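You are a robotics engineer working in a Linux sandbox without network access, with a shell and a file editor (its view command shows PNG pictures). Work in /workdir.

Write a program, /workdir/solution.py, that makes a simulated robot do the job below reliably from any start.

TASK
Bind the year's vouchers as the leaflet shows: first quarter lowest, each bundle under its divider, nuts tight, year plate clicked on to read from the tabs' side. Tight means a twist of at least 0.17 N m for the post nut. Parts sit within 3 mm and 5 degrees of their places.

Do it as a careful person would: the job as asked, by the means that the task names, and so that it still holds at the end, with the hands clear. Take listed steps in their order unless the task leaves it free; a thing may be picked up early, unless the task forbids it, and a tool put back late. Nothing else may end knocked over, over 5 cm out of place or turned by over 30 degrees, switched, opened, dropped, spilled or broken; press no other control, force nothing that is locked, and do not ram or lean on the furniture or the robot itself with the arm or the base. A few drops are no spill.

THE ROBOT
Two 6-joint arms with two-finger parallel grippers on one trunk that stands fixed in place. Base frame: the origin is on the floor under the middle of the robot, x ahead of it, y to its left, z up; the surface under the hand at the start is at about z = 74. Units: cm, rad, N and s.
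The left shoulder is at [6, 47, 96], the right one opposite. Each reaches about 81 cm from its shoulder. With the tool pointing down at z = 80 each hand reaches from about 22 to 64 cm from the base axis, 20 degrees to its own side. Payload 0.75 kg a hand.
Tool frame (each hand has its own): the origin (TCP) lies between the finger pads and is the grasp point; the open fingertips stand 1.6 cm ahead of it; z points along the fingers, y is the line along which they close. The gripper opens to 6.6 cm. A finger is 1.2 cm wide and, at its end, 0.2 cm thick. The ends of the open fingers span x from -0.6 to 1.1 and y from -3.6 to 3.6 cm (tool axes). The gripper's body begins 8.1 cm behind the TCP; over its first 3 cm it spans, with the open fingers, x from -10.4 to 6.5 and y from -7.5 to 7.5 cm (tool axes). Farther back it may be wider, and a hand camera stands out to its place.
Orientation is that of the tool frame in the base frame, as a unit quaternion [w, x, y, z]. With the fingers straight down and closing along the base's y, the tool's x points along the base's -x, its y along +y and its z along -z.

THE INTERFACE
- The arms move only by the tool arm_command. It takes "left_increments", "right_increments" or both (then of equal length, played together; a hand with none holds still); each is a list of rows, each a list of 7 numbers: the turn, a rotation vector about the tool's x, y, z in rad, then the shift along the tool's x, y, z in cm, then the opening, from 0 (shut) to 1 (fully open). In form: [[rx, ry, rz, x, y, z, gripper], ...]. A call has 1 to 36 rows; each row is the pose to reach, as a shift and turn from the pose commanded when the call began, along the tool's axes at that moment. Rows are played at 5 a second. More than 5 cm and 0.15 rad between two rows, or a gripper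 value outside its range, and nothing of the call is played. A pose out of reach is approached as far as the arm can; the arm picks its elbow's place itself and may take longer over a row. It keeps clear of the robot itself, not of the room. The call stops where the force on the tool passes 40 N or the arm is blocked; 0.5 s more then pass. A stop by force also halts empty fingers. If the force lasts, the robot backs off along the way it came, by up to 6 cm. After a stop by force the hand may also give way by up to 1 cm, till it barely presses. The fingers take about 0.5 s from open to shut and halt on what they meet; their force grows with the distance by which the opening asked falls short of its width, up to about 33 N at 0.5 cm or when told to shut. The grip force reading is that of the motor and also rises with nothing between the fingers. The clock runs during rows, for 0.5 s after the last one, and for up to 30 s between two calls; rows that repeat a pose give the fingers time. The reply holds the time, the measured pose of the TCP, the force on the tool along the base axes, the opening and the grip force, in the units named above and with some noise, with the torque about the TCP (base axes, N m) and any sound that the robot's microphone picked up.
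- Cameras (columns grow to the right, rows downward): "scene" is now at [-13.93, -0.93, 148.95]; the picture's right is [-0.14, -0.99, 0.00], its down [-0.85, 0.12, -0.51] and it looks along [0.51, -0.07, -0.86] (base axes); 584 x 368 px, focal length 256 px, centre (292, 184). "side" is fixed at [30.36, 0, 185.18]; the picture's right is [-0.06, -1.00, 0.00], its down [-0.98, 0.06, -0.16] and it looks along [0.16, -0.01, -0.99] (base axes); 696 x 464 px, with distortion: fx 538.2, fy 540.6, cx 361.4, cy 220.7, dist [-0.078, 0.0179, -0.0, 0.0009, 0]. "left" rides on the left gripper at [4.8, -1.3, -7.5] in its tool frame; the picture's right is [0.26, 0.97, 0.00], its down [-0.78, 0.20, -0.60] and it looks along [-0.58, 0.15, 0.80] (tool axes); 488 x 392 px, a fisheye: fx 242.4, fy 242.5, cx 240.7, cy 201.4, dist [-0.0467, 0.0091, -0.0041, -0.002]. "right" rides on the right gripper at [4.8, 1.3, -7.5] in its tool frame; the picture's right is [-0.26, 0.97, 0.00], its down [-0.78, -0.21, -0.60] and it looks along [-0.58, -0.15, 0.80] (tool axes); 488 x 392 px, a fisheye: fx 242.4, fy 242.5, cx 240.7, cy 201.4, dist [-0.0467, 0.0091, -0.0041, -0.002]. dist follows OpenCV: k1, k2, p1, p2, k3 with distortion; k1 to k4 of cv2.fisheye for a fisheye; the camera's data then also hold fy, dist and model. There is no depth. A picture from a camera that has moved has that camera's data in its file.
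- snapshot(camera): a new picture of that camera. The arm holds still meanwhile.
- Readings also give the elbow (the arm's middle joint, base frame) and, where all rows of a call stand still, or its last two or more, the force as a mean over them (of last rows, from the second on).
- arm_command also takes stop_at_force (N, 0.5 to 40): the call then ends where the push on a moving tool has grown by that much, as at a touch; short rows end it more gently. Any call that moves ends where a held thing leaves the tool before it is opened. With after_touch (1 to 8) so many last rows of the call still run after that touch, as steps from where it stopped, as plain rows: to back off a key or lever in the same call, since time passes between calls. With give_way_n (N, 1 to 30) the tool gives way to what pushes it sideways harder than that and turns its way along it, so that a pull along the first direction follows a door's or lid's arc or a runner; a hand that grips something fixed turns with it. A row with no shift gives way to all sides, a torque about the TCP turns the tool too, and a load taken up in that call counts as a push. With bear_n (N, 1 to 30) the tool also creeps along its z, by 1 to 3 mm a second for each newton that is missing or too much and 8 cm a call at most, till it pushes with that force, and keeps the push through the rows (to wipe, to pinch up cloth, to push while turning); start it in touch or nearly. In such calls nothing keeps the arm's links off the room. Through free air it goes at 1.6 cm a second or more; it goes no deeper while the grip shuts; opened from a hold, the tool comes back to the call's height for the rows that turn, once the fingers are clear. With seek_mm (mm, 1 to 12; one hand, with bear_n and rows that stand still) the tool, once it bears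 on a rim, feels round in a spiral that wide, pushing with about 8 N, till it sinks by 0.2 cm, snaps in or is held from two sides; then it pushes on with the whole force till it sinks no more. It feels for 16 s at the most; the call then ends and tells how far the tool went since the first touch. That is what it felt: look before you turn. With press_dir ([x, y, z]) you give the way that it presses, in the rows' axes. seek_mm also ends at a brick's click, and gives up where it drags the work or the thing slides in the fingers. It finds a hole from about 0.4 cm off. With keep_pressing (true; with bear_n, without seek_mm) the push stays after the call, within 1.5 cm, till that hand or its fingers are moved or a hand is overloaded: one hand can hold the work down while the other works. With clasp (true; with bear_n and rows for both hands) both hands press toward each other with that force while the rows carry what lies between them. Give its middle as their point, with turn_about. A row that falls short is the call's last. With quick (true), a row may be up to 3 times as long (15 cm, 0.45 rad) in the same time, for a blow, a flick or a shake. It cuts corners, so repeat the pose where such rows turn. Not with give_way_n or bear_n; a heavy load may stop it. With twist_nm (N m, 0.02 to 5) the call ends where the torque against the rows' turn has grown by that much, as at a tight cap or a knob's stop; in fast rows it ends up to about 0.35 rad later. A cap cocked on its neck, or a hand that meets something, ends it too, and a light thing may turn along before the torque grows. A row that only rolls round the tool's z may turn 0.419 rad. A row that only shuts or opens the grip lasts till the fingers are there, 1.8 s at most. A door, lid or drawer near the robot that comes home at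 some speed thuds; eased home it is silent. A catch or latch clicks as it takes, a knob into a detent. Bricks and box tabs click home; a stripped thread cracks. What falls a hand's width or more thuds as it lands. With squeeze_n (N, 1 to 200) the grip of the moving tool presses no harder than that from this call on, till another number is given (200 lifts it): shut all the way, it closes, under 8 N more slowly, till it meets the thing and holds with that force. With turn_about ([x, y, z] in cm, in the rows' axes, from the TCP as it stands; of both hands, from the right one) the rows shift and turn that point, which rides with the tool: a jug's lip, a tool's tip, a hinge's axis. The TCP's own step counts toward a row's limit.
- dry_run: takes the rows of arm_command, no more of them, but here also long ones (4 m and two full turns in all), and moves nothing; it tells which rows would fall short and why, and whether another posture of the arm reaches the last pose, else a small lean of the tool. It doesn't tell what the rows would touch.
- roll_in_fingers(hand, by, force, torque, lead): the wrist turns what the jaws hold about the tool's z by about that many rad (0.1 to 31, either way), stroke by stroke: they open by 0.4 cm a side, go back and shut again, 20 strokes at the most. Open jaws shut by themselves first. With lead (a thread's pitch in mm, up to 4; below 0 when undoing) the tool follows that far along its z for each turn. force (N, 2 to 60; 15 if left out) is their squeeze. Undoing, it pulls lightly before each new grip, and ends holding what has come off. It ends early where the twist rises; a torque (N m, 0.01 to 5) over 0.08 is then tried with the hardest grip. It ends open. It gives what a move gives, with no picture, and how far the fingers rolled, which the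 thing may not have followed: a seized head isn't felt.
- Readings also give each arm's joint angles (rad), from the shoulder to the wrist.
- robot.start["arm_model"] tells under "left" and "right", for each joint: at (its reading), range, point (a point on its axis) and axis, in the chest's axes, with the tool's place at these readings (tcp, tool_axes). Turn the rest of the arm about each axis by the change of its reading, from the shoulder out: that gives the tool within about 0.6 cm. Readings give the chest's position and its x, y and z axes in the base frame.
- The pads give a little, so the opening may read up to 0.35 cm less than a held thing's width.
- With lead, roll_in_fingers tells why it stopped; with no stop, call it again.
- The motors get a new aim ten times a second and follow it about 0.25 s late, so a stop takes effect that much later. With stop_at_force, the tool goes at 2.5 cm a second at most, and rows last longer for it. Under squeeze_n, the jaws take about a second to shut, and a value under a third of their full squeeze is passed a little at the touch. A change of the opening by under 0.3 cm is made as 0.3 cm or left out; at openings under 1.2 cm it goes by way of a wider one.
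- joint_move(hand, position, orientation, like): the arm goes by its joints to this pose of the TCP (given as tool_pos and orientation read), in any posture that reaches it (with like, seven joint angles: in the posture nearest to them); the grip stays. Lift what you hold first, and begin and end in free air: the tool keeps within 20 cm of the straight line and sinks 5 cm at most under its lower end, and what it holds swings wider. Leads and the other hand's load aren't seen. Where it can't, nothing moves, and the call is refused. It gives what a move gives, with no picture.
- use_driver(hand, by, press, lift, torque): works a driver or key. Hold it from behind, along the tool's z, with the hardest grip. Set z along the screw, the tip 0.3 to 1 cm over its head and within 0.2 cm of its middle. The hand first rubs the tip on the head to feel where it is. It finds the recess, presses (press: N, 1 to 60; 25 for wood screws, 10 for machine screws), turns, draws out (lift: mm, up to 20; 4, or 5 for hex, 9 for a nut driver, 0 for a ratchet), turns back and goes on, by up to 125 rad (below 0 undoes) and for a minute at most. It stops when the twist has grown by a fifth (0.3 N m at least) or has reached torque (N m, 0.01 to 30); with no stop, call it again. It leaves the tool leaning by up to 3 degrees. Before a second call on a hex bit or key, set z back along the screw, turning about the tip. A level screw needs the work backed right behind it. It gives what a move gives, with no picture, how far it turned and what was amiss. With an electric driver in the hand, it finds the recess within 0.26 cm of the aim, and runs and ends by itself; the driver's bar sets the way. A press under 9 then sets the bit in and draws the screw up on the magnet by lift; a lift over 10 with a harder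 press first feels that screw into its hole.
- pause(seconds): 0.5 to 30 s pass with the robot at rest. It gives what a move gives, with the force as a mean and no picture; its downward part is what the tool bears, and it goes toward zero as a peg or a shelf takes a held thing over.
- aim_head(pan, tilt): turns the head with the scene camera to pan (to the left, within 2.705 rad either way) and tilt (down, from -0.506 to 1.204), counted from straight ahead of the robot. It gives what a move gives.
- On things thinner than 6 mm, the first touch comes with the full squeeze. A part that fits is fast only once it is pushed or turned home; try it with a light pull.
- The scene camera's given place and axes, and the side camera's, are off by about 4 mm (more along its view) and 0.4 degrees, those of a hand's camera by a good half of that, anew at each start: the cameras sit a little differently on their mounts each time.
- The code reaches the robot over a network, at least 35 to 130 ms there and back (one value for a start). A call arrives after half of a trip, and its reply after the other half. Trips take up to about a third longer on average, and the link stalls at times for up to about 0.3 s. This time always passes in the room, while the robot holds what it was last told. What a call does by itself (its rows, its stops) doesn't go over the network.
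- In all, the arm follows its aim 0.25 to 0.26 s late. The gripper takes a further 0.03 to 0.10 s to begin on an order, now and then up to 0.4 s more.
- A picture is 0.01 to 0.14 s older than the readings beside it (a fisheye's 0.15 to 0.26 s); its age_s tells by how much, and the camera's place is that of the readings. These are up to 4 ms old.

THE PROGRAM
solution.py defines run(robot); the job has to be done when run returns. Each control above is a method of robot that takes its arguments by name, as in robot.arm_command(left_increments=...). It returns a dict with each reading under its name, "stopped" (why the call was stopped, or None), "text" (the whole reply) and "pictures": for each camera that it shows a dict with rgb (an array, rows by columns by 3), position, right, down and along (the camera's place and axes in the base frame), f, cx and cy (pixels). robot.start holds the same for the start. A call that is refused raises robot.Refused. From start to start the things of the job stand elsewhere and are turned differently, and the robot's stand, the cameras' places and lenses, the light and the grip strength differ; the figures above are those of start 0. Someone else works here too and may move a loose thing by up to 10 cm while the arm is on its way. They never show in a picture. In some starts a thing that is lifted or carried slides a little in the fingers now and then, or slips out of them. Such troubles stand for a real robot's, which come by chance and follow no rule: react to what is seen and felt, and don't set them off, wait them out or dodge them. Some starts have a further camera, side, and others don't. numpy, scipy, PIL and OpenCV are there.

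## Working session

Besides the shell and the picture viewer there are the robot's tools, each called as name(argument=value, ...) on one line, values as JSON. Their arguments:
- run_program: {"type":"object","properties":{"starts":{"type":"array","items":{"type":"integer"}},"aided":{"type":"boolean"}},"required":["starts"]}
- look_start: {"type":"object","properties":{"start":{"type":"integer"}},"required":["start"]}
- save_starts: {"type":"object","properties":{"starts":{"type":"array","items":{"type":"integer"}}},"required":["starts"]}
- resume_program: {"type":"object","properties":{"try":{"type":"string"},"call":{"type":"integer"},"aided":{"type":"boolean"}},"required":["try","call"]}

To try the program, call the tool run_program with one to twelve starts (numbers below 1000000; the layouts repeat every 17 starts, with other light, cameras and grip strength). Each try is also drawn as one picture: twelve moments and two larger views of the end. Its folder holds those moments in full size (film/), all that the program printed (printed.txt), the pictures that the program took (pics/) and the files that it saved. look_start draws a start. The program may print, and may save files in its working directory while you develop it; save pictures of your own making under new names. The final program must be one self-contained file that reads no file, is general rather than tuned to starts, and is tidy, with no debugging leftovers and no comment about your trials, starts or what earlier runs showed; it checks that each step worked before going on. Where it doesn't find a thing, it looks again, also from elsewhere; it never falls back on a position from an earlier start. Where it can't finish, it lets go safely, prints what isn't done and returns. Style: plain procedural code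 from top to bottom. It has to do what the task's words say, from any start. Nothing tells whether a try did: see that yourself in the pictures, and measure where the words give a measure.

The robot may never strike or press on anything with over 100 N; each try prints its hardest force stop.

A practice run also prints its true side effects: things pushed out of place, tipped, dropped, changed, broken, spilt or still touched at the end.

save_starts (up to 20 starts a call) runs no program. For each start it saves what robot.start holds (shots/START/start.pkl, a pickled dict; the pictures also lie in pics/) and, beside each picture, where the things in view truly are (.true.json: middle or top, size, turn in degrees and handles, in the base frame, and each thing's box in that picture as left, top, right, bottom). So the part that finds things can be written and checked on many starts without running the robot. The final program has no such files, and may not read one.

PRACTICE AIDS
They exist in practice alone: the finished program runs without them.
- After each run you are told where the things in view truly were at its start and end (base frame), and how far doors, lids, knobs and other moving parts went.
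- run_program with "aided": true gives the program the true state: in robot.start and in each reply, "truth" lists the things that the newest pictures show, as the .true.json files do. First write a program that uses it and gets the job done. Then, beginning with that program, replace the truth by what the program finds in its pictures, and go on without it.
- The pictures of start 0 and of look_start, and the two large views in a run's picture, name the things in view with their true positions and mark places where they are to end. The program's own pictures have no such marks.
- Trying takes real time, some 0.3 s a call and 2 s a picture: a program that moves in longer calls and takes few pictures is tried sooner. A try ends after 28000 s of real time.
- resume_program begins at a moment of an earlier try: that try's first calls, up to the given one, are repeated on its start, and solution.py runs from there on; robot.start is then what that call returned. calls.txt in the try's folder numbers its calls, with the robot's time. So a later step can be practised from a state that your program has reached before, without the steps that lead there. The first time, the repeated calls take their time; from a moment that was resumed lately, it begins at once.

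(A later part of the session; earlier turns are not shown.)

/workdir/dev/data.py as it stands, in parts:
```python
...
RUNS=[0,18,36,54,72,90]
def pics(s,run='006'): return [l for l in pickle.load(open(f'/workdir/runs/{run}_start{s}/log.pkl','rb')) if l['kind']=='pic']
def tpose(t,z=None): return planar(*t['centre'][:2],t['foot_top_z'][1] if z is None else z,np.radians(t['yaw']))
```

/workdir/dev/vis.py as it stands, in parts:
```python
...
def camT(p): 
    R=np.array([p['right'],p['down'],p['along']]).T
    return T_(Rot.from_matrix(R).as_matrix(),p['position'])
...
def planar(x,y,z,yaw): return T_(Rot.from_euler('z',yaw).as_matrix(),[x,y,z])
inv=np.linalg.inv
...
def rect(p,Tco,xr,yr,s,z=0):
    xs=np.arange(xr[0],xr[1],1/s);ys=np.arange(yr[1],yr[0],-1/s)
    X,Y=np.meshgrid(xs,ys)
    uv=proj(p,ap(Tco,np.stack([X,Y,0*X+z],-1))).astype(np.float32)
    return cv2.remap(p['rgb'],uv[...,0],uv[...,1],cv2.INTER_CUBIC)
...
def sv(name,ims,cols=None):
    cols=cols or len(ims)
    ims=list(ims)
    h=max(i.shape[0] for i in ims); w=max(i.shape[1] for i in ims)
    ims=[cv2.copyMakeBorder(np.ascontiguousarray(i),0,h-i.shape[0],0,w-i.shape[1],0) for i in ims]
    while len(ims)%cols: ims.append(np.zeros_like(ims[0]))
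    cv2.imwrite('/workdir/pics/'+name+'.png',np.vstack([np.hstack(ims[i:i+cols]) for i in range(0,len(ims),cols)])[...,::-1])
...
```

View /workdir/pics/a.png

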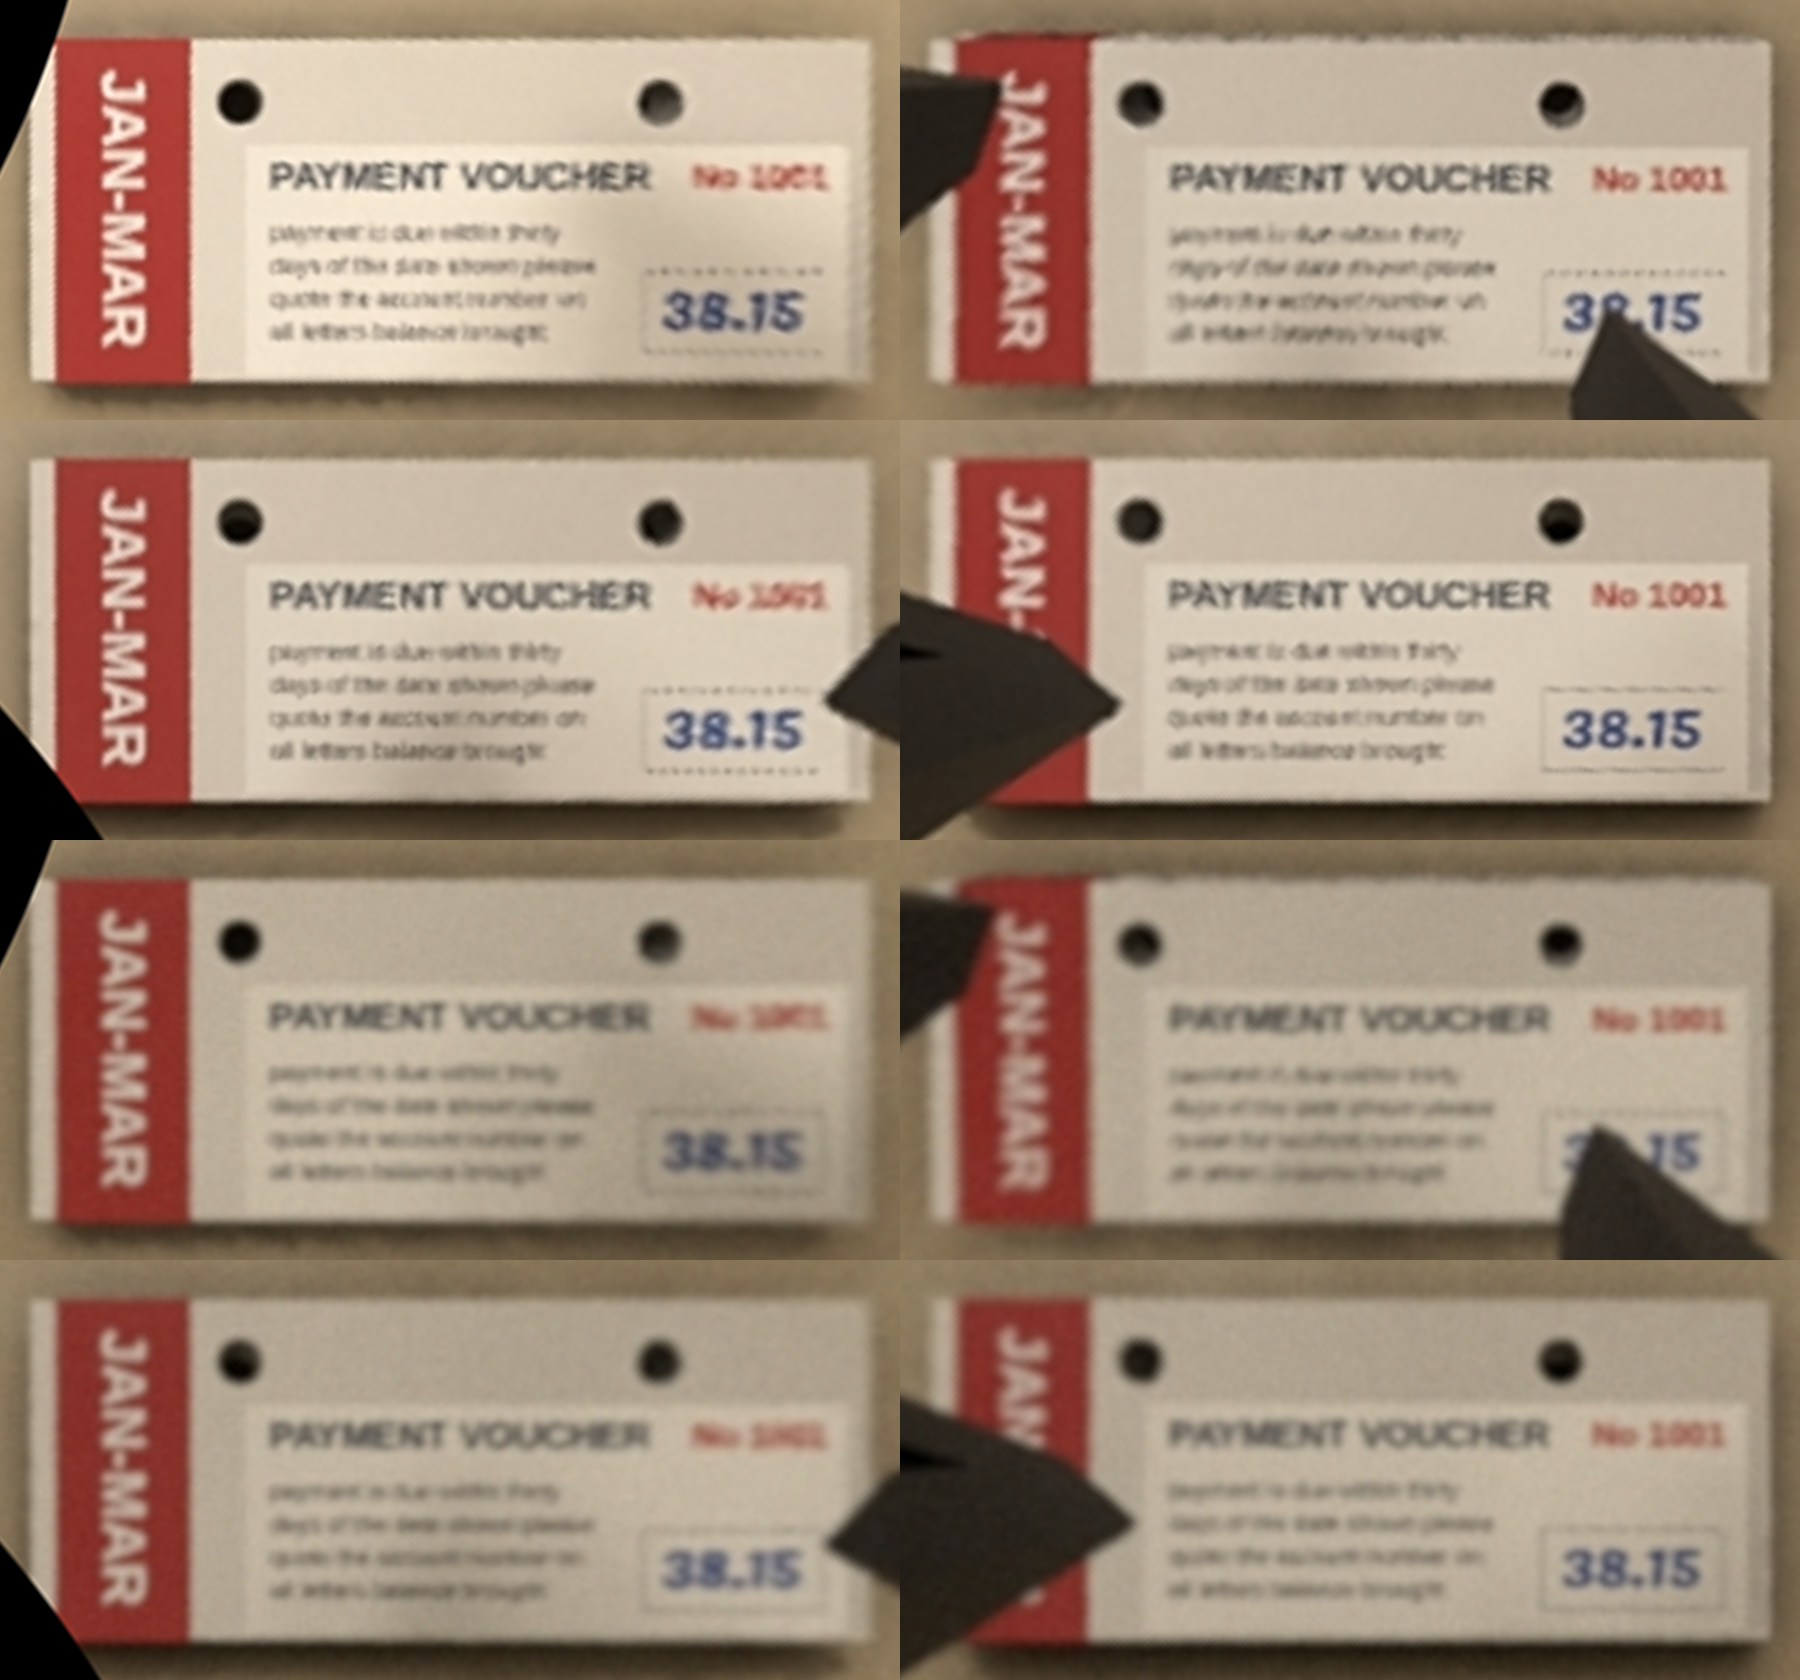

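```bash
cd /workdir; ls -la . dev runs; cat dev/x_base.py
```

```text
.:
total 44
drwxr-xr-x  7 agent agent 4096 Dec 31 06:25 .
drwxr-xr-x 22 root  root  4096 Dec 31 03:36 ..
drwxr-xr-x  2 agent agent 4096 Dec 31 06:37 dev
-rw-r--r--  1 agent agent  593 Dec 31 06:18 lay.py
drwxr-xr-x  2 agent agent 4096 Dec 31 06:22 pics
drwxr-xr-x 13 agent agent 4096 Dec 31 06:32 runs
drwxr-xr-x 19 agent agent 4096 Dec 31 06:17 shots
-rw-r--r--  1 agent agent 4616 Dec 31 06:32 solution.py
drwxr-xr-x  3 agent agent 4096 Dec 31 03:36 start0

dev:
total 52
drwxr-xr-x 2 agent agent 4096 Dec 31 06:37 .
drwxr-xr-x 7 agent agent 4096 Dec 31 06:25 ..
-rw-r--r-- 1 agent agent  600 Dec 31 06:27 a1.py
-rw-r--r-- 1 agent agent  657 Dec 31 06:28 a2.py
-rw-r--r-- 1 agent agent 1023 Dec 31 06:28 a3.py
-rw-r--r-- 1 agent agent 1586 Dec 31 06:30 a4.py
-rw-r--r-- 1 agent agent  579 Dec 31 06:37 a5.py
-rw-r--r-- 1 agent agent  317 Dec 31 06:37 data.py
-rw-r--r-- 1 agent agent  598 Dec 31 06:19 geo.py
-rw-r--r-- 1 agent agent 1275 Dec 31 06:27 kin.py
-rw-r--r-- 1 agent agent  725 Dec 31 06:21 mont.py
-rw-r--r-- 1 agent agent 3804 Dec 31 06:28 vis.py
-rw-r--r-- 1 agent agent 2826 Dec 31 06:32 x_base.py

runs:
total 52
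drwxr-xr-x 13 agent agent 4096 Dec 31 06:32 .
drwxr-xr-x  7 agent agent 4096 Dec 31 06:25 ..
drwxr-xr-x  3 agent agent 4096 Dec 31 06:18 002_start1
drwxr-xr-x  4 agent agent 4096 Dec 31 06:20 003_start0
drwxr-xr-x  4 agent agent 4096 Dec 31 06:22 004_start0
drwxr-xr-x  4 agent agent 4096 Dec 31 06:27 005_start0
drwxr-xr-x  4 agent agent 4096 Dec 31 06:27 005_start17
drwxr-xr-x  4 agent agent 4096 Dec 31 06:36 006_start0
drwxr-xr-x  4 agent agent 4096 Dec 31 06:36 006_start18
drwxr-xr-x  4 agent agent 4096 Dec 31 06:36 006_start36
drwxr-xr-x  4 agent agent 4096 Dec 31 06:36 006_start54
drwxr-xr-x  4 agent agent 4096 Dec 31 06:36 006_start72
drwxr-xr-x  4 agent agent 4096 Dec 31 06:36 006_start90
import numpy as np, cv2, pickle, time
from scipy.spatial.transform import Rotation as Rot
np.set_printoptions(precision=2,suppress=True,linewidth=200)
L1,OFF,L2,L3=30.59,0.1957,30.0,19.97
def rx(a): c,s=np.cos(a),np.sin(a); return np.array([[1,0,0],[0,c,-s],[0,s,c]])
def ry(a): c,s=np.cos(a),np.sin(a); return np.array([[c,0,s],[0,1,0],[-s,0,c]])
def rz(a): c,s=np.cos(a),np.sin(a); return np.array([[c,-s,0],[s,c,0],[0,0,1]])
SH={'left':np.array([6,47,96.]),'right':np.array([6,-47,96.])}
def fk(h,q):
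    Rw=rz(q[0])
    p=SH[h]+Rw@(ry(q[1]+OFF)@[0,0,L1]+ry(q[1]+q[2])@[0,0,L2])
    R=Rw@ry(q[1]+q[2])@rz(q[3])@ry(q[4])@rz(q[5])
    return p+R[:,2]*L3,R
def ik(h,p,R):
    w=p-R[:,2]*L3-SH[h]
    q0=np.arctan2(w[1],w[0]); r=np.hypot(w[0],w[1]); d=np.linalg.norm(w)
    b=np.arccos(np.clip((d*d-L1*L1-L2*L2)/(2*L1*L2),-1,1))
    q1=np.arctan2(r,w[2])-np.arctan2(L2*np.sin(b),L1+L2*np.cos(b))-OFF
    q2=b+OFF
    M=(rz(q0)@ry(q1+q2)).T@R
    return np.array([q0,q1,q2,np.arctan2(M[1,2],M[0,2]),np.arccos(M[2,2]),np.arctan2(M[2,1],-M[2,0])])
def okq(q): return q[2]>OFF+0.28 and q[2]<2.7 and abs(q[3])<1.5 and 0.35<q[4]<1.8 and abs(q[5])<2.95
def pose(r,h):
    q=r[h+'_orientation']
    return np.array(r[h+'_tool_pos'],float),Rot.from_quat([q[1],q[2],q[3],q[0]]).as_matrix()
def down(yaw=0,pitch=0,roll=0):
    return rz(np.radians(yaw))@rx(np.radians(roll))@ry(-np.radians(pitch))@np.diag([-1.,1,-1])
S={}; LOG=[]
def init(robot):
    S['robot']=robot; S['r']=robot.start
    for h in ('left','right'):
        S[h]=list(pose(robot.start,h))+[1.0]
def save(): pickle.dump(LOG,open('log.pkl','wb'))
def snap(c,tag='',**k):
    r=S['robot'].snapshot(camera=c)
    LOG.append(dict(kind='pic',cam=c,tag=tag,pic=r['pictures'][c],r=S['r'],truth=r.get('truth'),**k))
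def move(h,p,R=None,g=None,hold=3,tag='',quiet=True,**kw):
    p0,R0,g0=S[h]
    p=np.array(p,float); R=R0 if R is None else R; g=g0 if g is None else g
    qa,qb=ik(h,p0,R0),ik(h,p,R)
    n=1
    while True:
        P=[fk(h,qa+(qb-qa)*i/n) for i in range(n+1)]
        if all(np.linalg.norm(a[0]-b[0])<4 and Rot.from_matrix(a[1].T@b[1]).magnitude()<.14 for a,b in zip(P,P[1:])): break
        n+=1
    P=P[1:]+[P[-1]]*hold
    while P:
        p0,R0,_=S[h]
        rows=[[*Rot.from_matrix(R0.T@b).as_rotvec(),*(R0.T@(a-p0)),g] for a,b in P[:20]]
        r=S['robot'].arm_command(**{h+'_increments':[[float(v) for v in x] for x in rows]},**kw)
        S[h]=[*P[:20][-1],g]; S['r']=r; P=P[20:]
        if r['stopped']: break
    pm,Rm=pose(r,h)
    LOG.append(dict(kind='move',h=h,p=p,R=R,g=g,r=r,tag=tag))
    if r['stopped']: S[h]=[pm,Rm,g]
    if not quiet or r['stopped'] or np.linalg.norm(pm-p)>2: print(h,'t',r['time'],'cmd',p,'err',pm-p,np.degrees(Rot.from_matrix(Rm@R.T).as_rotvec()),'F',r[h+'_force'],'gap',r[h+'_finger_gap'],r['stopped'])
    return r
```

```bash
cd /workdir; cat dev/vis.py dev/data.py dev/geo.py dev/a5.py dev/kin.py
```

```text
import numpy as np, cv2
from scipy.spatial.transform import Rotation as Rot
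from scipy.ndimage import map_coordinates
from scipy.optimize import least_squares
def T_(R,p):
    T=np.eye(4);T[:3,:3]=R;T[:3,3]=p;return T
def camT(p): 
    R=np.array([p['right'],p['down'],p['along']]).T
    return T_(Rot.from_matrix(R).as_matrix(),p['position'])
def ap(T,X): return np.asarray(X)@T[:3,:3].T+T[:3,3]
def ex(v): return T_(Rot.from_rotvec(v[:3]).as_matrix(),v[3:])
def lg(T): return np.r_[Rot.from_matrix(T[:3,:3]).as_rotvec(),T[:3,3]]
def planar(x,y,z,yaw): return T_(Rot.from_euler('z',yaw).as_matrix(),[x,y,z])
inv=np.linalg.inv
def proj(p,X):
    X=np.asarray(X,float)
    r=np.hypot(X[...,0],X[...,1])+1e-12
    if p.get('model')=='fisheye':
        t=np.arctan2(r,X[...,2]);k=p['dist'];t2=t*t
        s=t*(1+t2*(k[0]+t2*(k[1]+t2*(k[2]+t2*k[3]))))/r
        x,y=X[...,0]*s,X[...,1]*s
    else:
        x,y=X[...,0]/X[...,2],X[...,1]/X[...,2]
        if 'dist' in p:
            k=p['dist'];r2=x*x+y*y;s=1+r2*(k[0]+r2*(k[1]+r2*k[4]))
            x,y=x*s+2*k[2]*x*y+k[3]*(r2+2*x*x),y*s+k[2]*(r2+2*y*y)+2*k[3]*x*y
    return np.stack([p['f']*x+p['cx'],p.get('fy',p['f'])*y+p['cy']],-1)
def rect(p,Tco,xr,yr,s,z=0):
    xs=np.arange(xr[0],xr[1],1/s);ys=np.arange(yr[1],yr[0],-1/s)
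    X,Y=np.meshgrid(xs,ys)
    uv=proj(p,ap(Tco,np.stack([X,Y,0*X+z],-1))).astype(np.float32)
    return cv2.remap(p['rgb'],uv[...,0],uv[...,1],cv2.INTER_CUBIC)
def poly(P,n=0.3,z=0):
    P=np.array(P,float);X=[];D=[]
    for a,b in zip(P,np.roll(P,-1,0)):
        l=np.linalg.norm(b-a);k=max(1,int(l/n))
        for t in (np.arange(k)+.5)/k: X.append([*(a+(b-a)*t),z]);D.append([*((b-a)/l),0])
    return np.array(X),np.array(D)
def box(w,h): return [(-w/2,-h/2),(w/2,-h/2),(w/2,h/2),(-w/2,h/2)]
def draw(im,p,T,X,c=(0,255,0),sc=1):
    for u in proj(p,ap(T,X)): cv2.circle(im,tuple(np.round((u+.5)*sc-.5).astype(int)),1 if sc>1 else 0,c,-1)
def sv(name,ims,cols=None):
    cols=cols or len(ims)
    ims=list(ims)
    h=max(i.shape[0] for i in ims); w=max(i.shape[1] for i in ims)
    ims=[cv2.copyMakeBorder(np.ascontiguousarray(i),0,h-i.shape[0],0,w-i.shape[1],0) for i in ims]
    while len(ims)%cols: ims.append(np.zeros_like(ims[0]))
    cv2.imwrite('/workdir/pics/'+name+'.png',np.vstack([np.hstack(ims[i:i+cols]) for i in range(0,len(ims),cols)])[...,::-1])
def circle(x,y,r,z=0,n=24):
    a=np.arange(n)*2*np.pi/n
    return np.c_[x+r*np.cos(a),y+r*np.sin(a),0*a+z],np.c_[-np.sin(a),np.cos(a),0*a]
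def efit(p,T,X,D,img,ok,reaches=(12,8,5,3,2,2),sign=None):
    # inside (left of tangent seen from +z) brighter
    sign=np.ones(len(X)) if sign is None else sign
    for reach in reaches:
        u=proj(p,ap(T,X));N=np.cross([0,0,1],D)
        t=proj(p,ap(T,X+D*.01))-u;t/=np.linalg.norm(t,axis=1)[:,None]
        n=np.c_[-t[:,1],t[:,0]];n*=np.sign(((proj(p,ap(T,X+N*.01))-u)*n).sum(1))[:,None]
        s=np.arange(-reach-1,reach+1.01,.25)
        P=u[:,None]+n[:,None]*s[None,:,None]
        v=sum(map_coordinates(img,(P+t[:,None]*k)[...,::-1].transpose(2,0,1),order=1) for k in(-1,0,1))/3
        from scipy.ndimage import gaussian_filter1d
        g=gaussian_filter1d(v,3,axis=1,order=1)*4*sign[:,None]
        good=map_coordinates(ok.astype(float),P[...,::-1].transpose(2,0,1),order=0).min(1)>0
        k=np.argmax((g*np.exp(-.5*(s/reach)**2*.5))[:,4:-4],1)+4;i=np.arange(len(X))
        for _ in range(3): k=np.clip(k+(g[i,k+1]>g[i,k])-(g[i,k-1]>g[i,k])*1,1,len(s)-2)
        a,b,c=g[i,k-1],g[i,k],g[i,k+1]
        d=s[k]+.25*np.clip(.5*(a-c)/np.minimum(a-2*b+c,-1e-9),-1,1)
        good&=b>3
        tg=u+n*d[:,None]
        f=lambda v:((proj(p,ap(T@ex(v),X[good]))-tg[good])*n[good]).sum(1)
        r=least_squares(f,np.zeros(6),loss='cauchy',f_scale=max(.3,reach/5))
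        T=T@ex(r.x)
    return T,good,r.fun
import pickle
from vis import *
from kin import pose
RUNS=[0,18,36,54,72,90]
def pics(s,run='006'): return [l for l in pickle.load(open(f'/workdir/runs/{run}_start{s}/log.pkl','rb')) if l['kind']=='pic']
def tpose(t,z=None): return planar(*t['centre'][:2],t['foot_top_z'][1] if z is None else z,np.radians(t['yaw']))
import numpy as np, cv2
def ray(p,uv):
    uv=np.atleast_2d(np.array(uv,float))
    K=np.array([[p['f'],0,p['cx']],[0,p.get('fy',p['f']),p['cy']],[0,0,1]])
    if p.get('model')=='fisheye':
        n=cv2.fisheye.undistortPoints(uv[:,None],K,np.array(p['dist'],float))[:,0]
    else:
        n=cv2.undistortPoints(uv[:,None],K,np.array(p.get('dist',[0]*5),float))[:,0]
    R=np.array([p['right'],p['down'],p['along']]).T
    d=np.c_[n,np.ones(len(n))]@R.T
    return np.array(p['position']),d/np.linalg.norm(d,axis=1)[:,None]
def onz(p,uv,z):
    o,d=ray(p,uv); return o+d*((z-o[2])/d[:,2])[:,None]
from data import *
import sys
names=['first','second','third','fourth','cover','clamp','back','nut','plate']
ims=[]
for s in (18,54,90):
    L=pics(s)
    for n in names:
        c=[l for l in L if l['tag']=='obj' and n in l['thing']['name']]
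        l=c[-1];p=l['pic'];t=l['thing']
        O=tpose(t,74.5 if n=='back' else None)
        if n in('nut','plate'): im=rect(p,inv(camT(p))@O,(-3,3),(-2.5,2.5),36)
        else: im=rect(p,inv(camT(p))@O,(-8.5,8.5),(-4.5,4.5),20)
        ims.append(im)
sv('a',[np.hstack(ims[k*9+i:k*9+j]) for k in range(3) for i,j in((0,4),(4,9))],1)
import numpy as np
from scipy.spatial.transform import Rotation as Rot
L1,OFF,L2,L3=30.59,0.1957,30.0,19.97
def rx(a): c,s=np.cos(a),np.sin(a); return np.array([[1,0,0],[0,c,-s],[0,s,c]])
def ry(a): c,s=np.cos(a),np.sin(a); return np.array([[c,0,s],[0,1,0],[-s,0,c]])
def rz(a): c,s=np.cos(a),np.sin(a); return np.array([[c,-s,0],[s,c,0],[0,0,1]])
SG={'left':np.array([-1,1,1,-1,1,-1.]),'right':np.ones(6)}
def fk(h,q):
    q=np.array(q)*SG[h]
    Rw=rz(q[0])
    p=np.array([6,47 if h=='left' else -47,96.])+Rw@(ry(q[1]+OFF)@[0,0,L1]+ry(q[1]+q[2])@[0,0,L2])
    R=Rw@ry(q[1]+q[2])@rz(q[3])@ry(q[4])@rz(q[5])
    return p+R[:,2]*L3,R
def ik(h,p,R):
    w=p-R[:,2]*L3-[6,47 if h=='left' else -47,96.]
    q0=np.arctan2(w[1],w[0]); r=np.hypot(w[0],w[1]); d=np.linalg.norm(w)
    b=np.arccos(np.clip((d*d-L1*L1-L2*L2)/(2*L1*L2),-1,1))
    q1=np.arctan2(r,w[2])-np.arctan2(L2*np.sin(b),L1+L2*np.cos(b))-OFF
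    q2=b+OFF
    M=(rz(q0)@ry(q1+q2)).T@R
    q4=np.arccos(M[2,2]); q3=np.arctan2(M[1,2],M[0,2]); q5=np.arctan2(M[2,1],-M[2,0])
    return np.array([q0,q1,q2,q3,q4,q5])*SG[h]
def J(r,h): return np.delete(np.array(r[h+'_joint angles']),2)
def pose(r,h):
    q=r[h+'_orientation']
    return np.array(r[h+'_tool_pos'],float),Rot.from_quat([q[1],q[2],q[3],q[0]]).as_matrix()
```

View /workdir/start0/pics/000_scene.png

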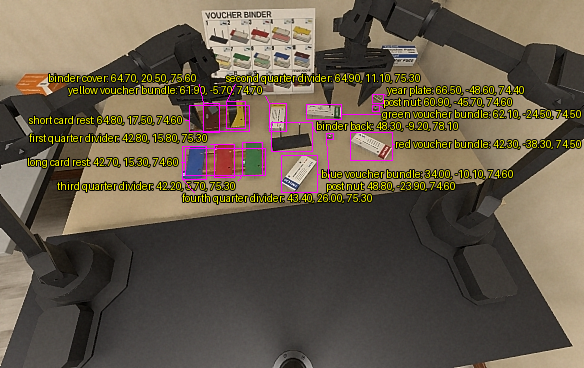

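```bash
cd /workdir/dev; cat ../solution.py | tail -40; sed -i 's/l=c\[-1\];p/\n        if not c: continue\n        l=c[-1];p/' a5.py; python3 - <<'E'
from data import *
for s in RUNS:
    L=pics(s)
    print(s,len(L),[ (l['thing']['name'].split()[0]+l['thing']['name'].split()[-1][0]+l['cam'][0]) for l in L if l['tag']=='obj'])
L=pics(0)
for t in L[0]['truth']: print(t)
E
```

```text
        S[h]=[*P[:20][-1],g]; S['r']=r; P=P[20:]
        if r['stopped']: break
    pm,Rm=pose(r,h)
    LOG.append(dict(kind='move',h=h,p=p,R=R,g=g,r=r,tag=tag))
    if r['stopped']: S[h]=[pm,Rm,g]
    if not quiet or r['stopped'] or np.linalg.norm(pm-p)>2: print(h,'t',r['time'],'cmd',p,'err',pm-p,np.degrees(Rot.from_matrix(Rm@R.T).as_rotvec()),'F',r[h+'_force'],'gap',r[h+'_finger_gap'],r['stopped'])
    return r
def run(robot):
    init(robot)
    rng=np.random.default_rng(1)
    T={(t['name'],tuple(t['centre'])):t for t in robot.start['truth']}
    for h,s in (('left',1),('right',-1)): move(h,[30,47*s,100],down())
    snap('scene','scene')
    for t in LOG[-1]['truth']: T[(t['name'],tuple(t['centre']))]=t
    for h,s in (('left',1),('right',-1)):
        for p,yaw,pit in (([38,35*s,96],0,0),([52,35*s,92],0,10),([50,15*s,92],-25*s,20),([32,8*s,96],-25*s,0),([32,20*s,96],-90*s,0)):
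            move(h,p,down(yaw,pit)); snap(h,'survey')
        for t in T.values():
            if 'rest' in t['name']: continue
            c=np.array([*t['centre'][:2],t['foot_top_z'][1]])
            want=4 if t['size'][0]>12 else 2
            if 'back' in t['name']: want=6
            for k in range(300):
                R=down(rng.uniform(-180,180),rng.uniform(-10,35)*(rng.random()<.6),rng.uniform(-8,8))
                d=rng.uniform(6,10) if t['size'][0]>10 else rng.uniform(3,6)
                if 'back' in t['name']: d=rng.uniform(3.5,5)
                p=c-R[:,2]*d
                b=[u for u in T.values() if 'back' in u['name']][0]['centre']
                if 'back' not in t['name'] and np.hypot(*(p-b)[:2])<17 and p[2]<84.5: continue
                if p[0]>66 or (p[0]>58 and R[0,0]>-.5): continue
                if okq(ik(h,p,R)) and okq(ik(h,np.r_[p[:2],87],R)):
                    move(h,np.r_[S[h][0][:2],max(87,S[h][0][2])],hold=0)
                    move(h,np.r_[p[:2],87],R,hold=0)
                    move(h,p,R); snap(h,'obj',thing=t); want-=1
                    if not want: break
        move(h,np.r_[S[h][0][:2],87],hold=0)
        move(h,[30,47*s,100],down())
        for g in (0.75,0.5,0.25,0,1):
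            move(h,[30,47*s,100],down(),g,hold=5); snap(h,'grip')
    save()
0 85 ['binderbl', 'binderbl', 'binderbl', 'binderbl', 'binderbl', 'binderbl', 'firstdl', 'firstdl', 'firstdl', 'firstdl', 'seconddl', 'seconddl', 'seconddl', 'seconddl', 'thirddl', 'thirddl', 'thirddl', 'thirddl', 'bluebl', 'bluebl', 'bluebl', 'bluebl', 'fourthdl', 'fourthdl', 'fourthdl', 'fourthdl', 'bindercl', 'bindercl', 'bindercl', 'bindercl', 'clampbl', 'clampbl', 'binderbr', 'binderbr', 'binderbr', 'binderbr', 'binderbr', 'binderbr', 'redbr', 'redbr', 'redbr', 'redbr', 'firstdr', 'firstdr', 'firstdr', 'firstdr', 'greenbr', 'greenbr', 'greenbr', 'greenbr', 'thirddr', 'thirddr', 'thirddr', 'thirddr', 'bluebr', 'bluebr', 'bluebr', 'bluebr', 'postnr', 'postnr', 'postnr', 'postnr', 'yearpr', 'yearpr']
18 71 ['binderbl', 'binderbl', 'binderbl', 'binderbl', 'binderbl', 'binderbl', 'firstdl', 'firstdl', 'firstdl', 'firstdl', 'seconddl', 'seconddl', 'seconddl', 'seconddl', 'thirddl', 'thirddl', 'thirddl', 'thirddl', 'fourthdl', 'fourthdl', 'fourthdl', 'fourthdl', 'bindercl', 'bindercl', 'bindercl', 'bindercl', 'clampbl', 'clampbl', 'yearpl', 'yearpl', 'binderbr', 'binderbr', 'binderbr', 'binderbr', 'binderbr', 'binderbr', 'redbr', 'redbr', 'redbr', 'redbr', 'yellowbr', 'yellowbr', 'yellowbr', 'yellowbr', 'bluebr', 'bluebr', 'bluebr', 'bluebr', 'postnr', 'postnr']
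36 76 ['binderbl', 'binderbl', 'binderbl', 'binderbl', 'binderbl', 'binderbl', 'firstdl', 'firstdl', 'firstdl', 'firstdl', 'seconddl', 'seconddl', 'seconddl', 'seconddl', 'thirddl', 'thirddl', 'thirddl', 'thirddl', 'bluebl', 'bluebl', 'bluebl', 'fourthdl', 'fourthdl', 'fourthdl', 'fourthdl', 'bindercl', 'bindercl', 'bindercl', 'bindercl', 'clampbl', 'clampbl', 'binderbr', 'binderbr', 'binderbr', 'binderbr', 'binderbr', 'binderbr', 'redbr', 'redbr', 'redbr', 'redbr', 'yellowbr', 'yellowbr', 'yellowbr', 'yellowbr', 'greenbr', 'greenbr', 'greenbr', 'greenbr', 'postnr', 'postnr', 'postnr', 'postnr', 'yearpr', 'yearpr']
54 82 ['binderbl', 'binderbl', 'binderbl', 'binderbl', 'binderbl', 'binderbl', 'firstdl', 'firstdl', 'firstdl', 'firstdl', 'seconddl', 'seconddl', 'seconddl', 'seconddl', 'thirddl', 'thirddl', 'thirddl', 'thirddl', 'fourthdl', 'fourthdl', 'fourthdl', 'fourthdl', 'bindercl', 'bindercl', 'bindercl', 'bindercl', 'clampbl', 'clampbl', 'binderbr', 'binderbr', 'binderbr', 'binderbr', 'binderbr', 'binderbr', 'redbr', 'redbr', 'redbr', 'redbr', 'firstdr', 'firstdr', 'firstdr', 'firstdr', 'yellowbr', 'yellowbr', 'yellowbr', 'yellowbr', 'greenbr', 'greenbr', 'greenbr', 'greenbr', 'thirddr', 'bluebr', 'bluebr', 'bluebr', 'bluebr', 'postnr', 'postnr', 'postnr', 'postnr', 'yearpr', 'yearpr']
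72 72 ['binderbl', 'binderbl', 'binderbl', 'binderbl', 'binderbl', 'binderbl', 'firstdl', 'firstdl', 'firstdl', 'firstdl', 'yellowbl', 'yellowbl', 'yellowbl', 'yellowbl', 'seconddl', 'seconddl', 'seconddl', 'seconddl', 'thirddl', 'thirddl', 'thirddl', 'thirddl', 'bluebl', 'bluebl', 'fourthdl', 'fourthdl', 'fourthdl', 'fourthdl', 'bindercl', 'bindercl', 'bindercl', 'bindercl', 'clampbl', 'clampbl', 'binderbr', 'redbr', 'redbr', 'redbr', 'redbr', 'yellowbr', 'yellowbr', 'yellowbr', 'yellowbr', 'bluebr', 'bluebr', 'bluebr', 'bluebr', 'postnr', 'postnr', 'yearpr', 'yearpr']
90 74 ['binderbl', 'binderbl', 'binderbl', 'binderbl', 'binderbl', 'binderbl', 'firstdl', 'firstdl', 'firstdl', 'firstdl', 'seconddl', 'seconddl', 'seconddl', 'seconddl', 'thirddl', 'thirddl', 'thirddl', 'thirddl', 'fourthdl', 'fourthdl', 'fourthdl', 'fourthdl', 'bindercl', 'bindercl', 'bindercl', 'bindercl', 'clampbl', 'clampbl', 'binderbr', 'binderbr', 'binderbr', 'binderbr', 'binderbr', 'binderbr', 'redbr', 'redbr', 'redbr', 'redbr', 'yellowbr', 'yellowbr', 'yellowbr', 'yellowbr', 'greenbr', 'greenbr', 'greenbr', 'greenbr', 'bluebr', 'bluebr', 'bluebr', 'bluebr', 'postnr', 'postnr', 'postnr']
{'name': 'binder back', 'centre': [48.3, -9.2, 78.1], 'size': [14.6, 6.0, 8.2], 'yaw': -88.0, 'tilt': 0, 'foot_top_z': [74.0, 82.2]}
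{'name': 'red voucher bundle', 'centre': [42.3, -38.3, 74.5], 'size': [14.0, 5.7, 1.1], 'yaw': 47.0, 'tilt': 0, 'foot_top_z': [74.0, 75.1]}
{'name': 'first quarter divider', 'centre': [42.8, 15.8, 75.3], 'size': [14.0, 6.8, 0.2], 'yaw': 177.0, 'tilt': 0, 'foot_top_z': [75.2, 75.4]}
{'name': 'yellow voucher bundle', 'centre': [61.9, -5.7, 74.7], 'size': [14.0, 5.7, 1.4], 'yaw': 169.0, 'tilt': 0, 'foot_top_z': [74.0, 75.4]}
{'name': 'second quarter divider', 'centre': [64.9, 11.1, 75.3], 'size': [14.0, 6.8, 0.2], 'yaw': -178.0, 'tilt': 0, 'foot_top_z': [75.2, 75.4]}
{'name': 'green voucher bundle', 'centre': [62.1, -24.5, 74.5], 'size': [14.0, 5.7, 1.0], 'yaw': 75.0, 'tilt': 0, 'foot_top_z': [74.0, 75.0]}
{'name': 'third quarter divider', 'centre': [42.2, 5.7, 75.3], 'size': [14.0, 6.8, 0.2], 'yaw': 177.0, 'tilt': 0, 'foot_top_z': [75.2, 75.4]}
{'name': 'blue voucher bundle', 'centre': [34.0, -10.1, 74.6], 'size': [14.0, 5.7, 1.3], 'yaw': -42.0, 'tilt': 0, 'foot_top_z': [74.0, 75.3]}
{'name': 'fourth quarter divider', 'centre': [43.4, 26.0, 75.3], 'size': [14.0, 6.8, 0.2], 'yaw': 177.0, 'tilt': 0, 'foot_top_z': [75.2, 75.4]}
{'name': 'binder cover', 'centre': [64.7, 20.5, 75.6], 'size': [14.6, 5.8, 0.9], 'yaw': -178.0, 'tilt': 0, 'foot_top_z': [75.2, 76.1]}
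{'name': 'clamp bar', 'centre': [64.5, 27.7, 75.4], 'size': [11.0, 1.6, 0.5], 'yaw': -178.0, 'tilt': 0, 'foot_top_z': [75.2, 75.7]}
{'name': 'post nut', 'centre': [60.9, -45.7, 74.6], 'size': [2.5, 2.5, 1.3], 'yaw': -90.0, 'tilt': 0, 'foot_top_z': [74.0, 75.3]}
{'name': 'post nut', 'centre': [48.8, -23.9, 74.6], 'size': [2.5, 2.5, 1.3], 'yaw': -176.0, 'tilt': 0, 'foot_top_z': [74.0, 75.3]}
{'name': 'year plate', 'centre': [66.5, -48.6, 74.4], 'size': [4.4, 2.0, 0.9], 'yaw': 35.0, 'tilt': 0, 'foot_top_z': [74.0, 74.9]}
{'name': 'long card rest', 'centre': [42.7, 15.3, 74.6], 'size': [28.0, 10.0, 1.2], 'yaw': -93.0, 'tilt': 0, 'foot_top_z': [74.0, 75.2]}
```

```bash
cd /workdir/dev; cat > a5.py <<'E'
from data import *
names=['first','second','third','fourth','cover','clamp','back','nut','plate']
ims=[]
for s in (18,54):
    L=pics(s)
    for n in names:
        c=[l for l in L if l['tag']=='obj' and n in l['thing']['name']]
        l=c[-1];p=l['pic'];t=l['thing']
        O=tpose(t,74.5 if n=='back' else None)
        if n in('nut','plate'): im=rect(p,inv(camT(p))@O,(-3,3),(-2.5,2.5),36)
        else: im=rect(p,inv(camT(p))@O,(-8.5,8.5),(-4.5,4.5),20)
        ims.append(im)
sv('a',[np.hstack(ims[k*9+i:k*9+j]) for k in range(2) for i,j in((0,4),(4,9))],1)
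E
python3 a5.py
```

```text
(no output)
```

View /workdir/pics/a.png

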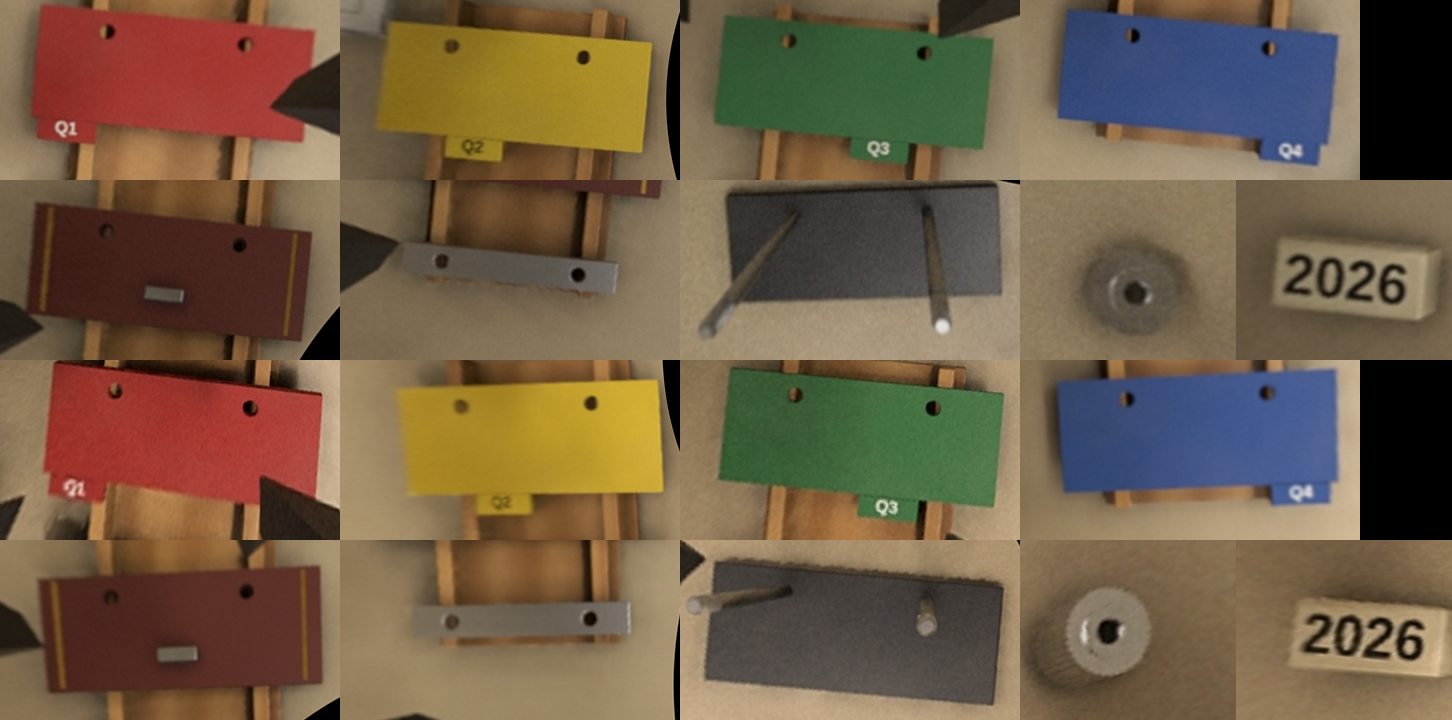

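```bash
cd /workdir/dev; cat a4.py; cat > a6.py <<'E'
from data import *
import json,glob
ims=[]
for s in range(17):
    st=pickle.load(open(f'/workdir/shots/{s}/start.pkl','rb'))
    p=st['pictures']['side']
    im=rect(p,inv(camT(p))@planar(0,0,75,-np.pi/2),(-60,72),(15,85),2.6)
    ims.append(im)
sv('a',ims[:16],4)
ims=[]
for s in (18,54,90):
    L=pics(s)
    c=[l for l in L if l['tag']=='obj' and 'bundle' in l['thing']['name']]
    for l in c[::5][:3]: ims.append(l['pic']['rgb'][::-1,::-1])
sv('b',ims,3)
E
python3 a6.py
```

```text
import pickle,json,glob
from geo import *
from kin import *
np.set_printoptions(precision=1,suppress=True,linewidth=200)
d=pickle.load(open('../shots/0/start.pkl','rb'))['pictures']
for z in (80,84,88):
    print(z,onz(d['scene'],[(48,245),(477,188),(250,218)],z).ravel(),onz(d['side'],[(46,390),(400,368)],z).ravel())
print('table',onz(d['side'],[(62,18),(50,380),(672,0),(695,180)],74))
def things(s):
    T={}
    for f in sorted(glob.glob(f'../shots/{s}/pics/*.true.json')):
        for t in json.load(open(f))['things']: T[(t['name'],tuple(t['centre']))]=t
    return list(T.values())
def dist(h,p,R):
    return np.linalg.norm(p-R[:,2]*21.6-[6,47 if h=='left' else -47,96.])
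for s in range(17):
    o=[]
    for t in things(s):
        if 'rest' in t['name']: continue
        best=None
        for h in ('left','right'):
          for flip in ((0,np.pi) if 'nut' not in t['name'] else np.arange(0,6.28,.2)):
            for a in range(0,46,5):
              for b in (0,-6,6):
                for off in ((0,2) if t['size'][0]>10 else (0,)):
                    Ry=rz(np.radians(t['yaw'])+flip)
                    R=Ry@rx(np.radians(b))@ry(-np.radians(a))@np.diag([-1.,1,-1])
                    p=np.array([*t['centre'][:2],74.3])-Ry[:,0]*off
                    if max(dist(h,p,R),dist(h,p+[0,0,5],R))<59.3:
                        c=a+abs(b)*3+off*6
                        if best is None or c<best[0]: best=(c,h[0],a,b,off)
        if best is None or best[0]>0: o.append('%s:%s'%(t['name'][:8],best and best[1:]))
    print(s,' '.join(o).replace("'",'').replace(' (','('))
```

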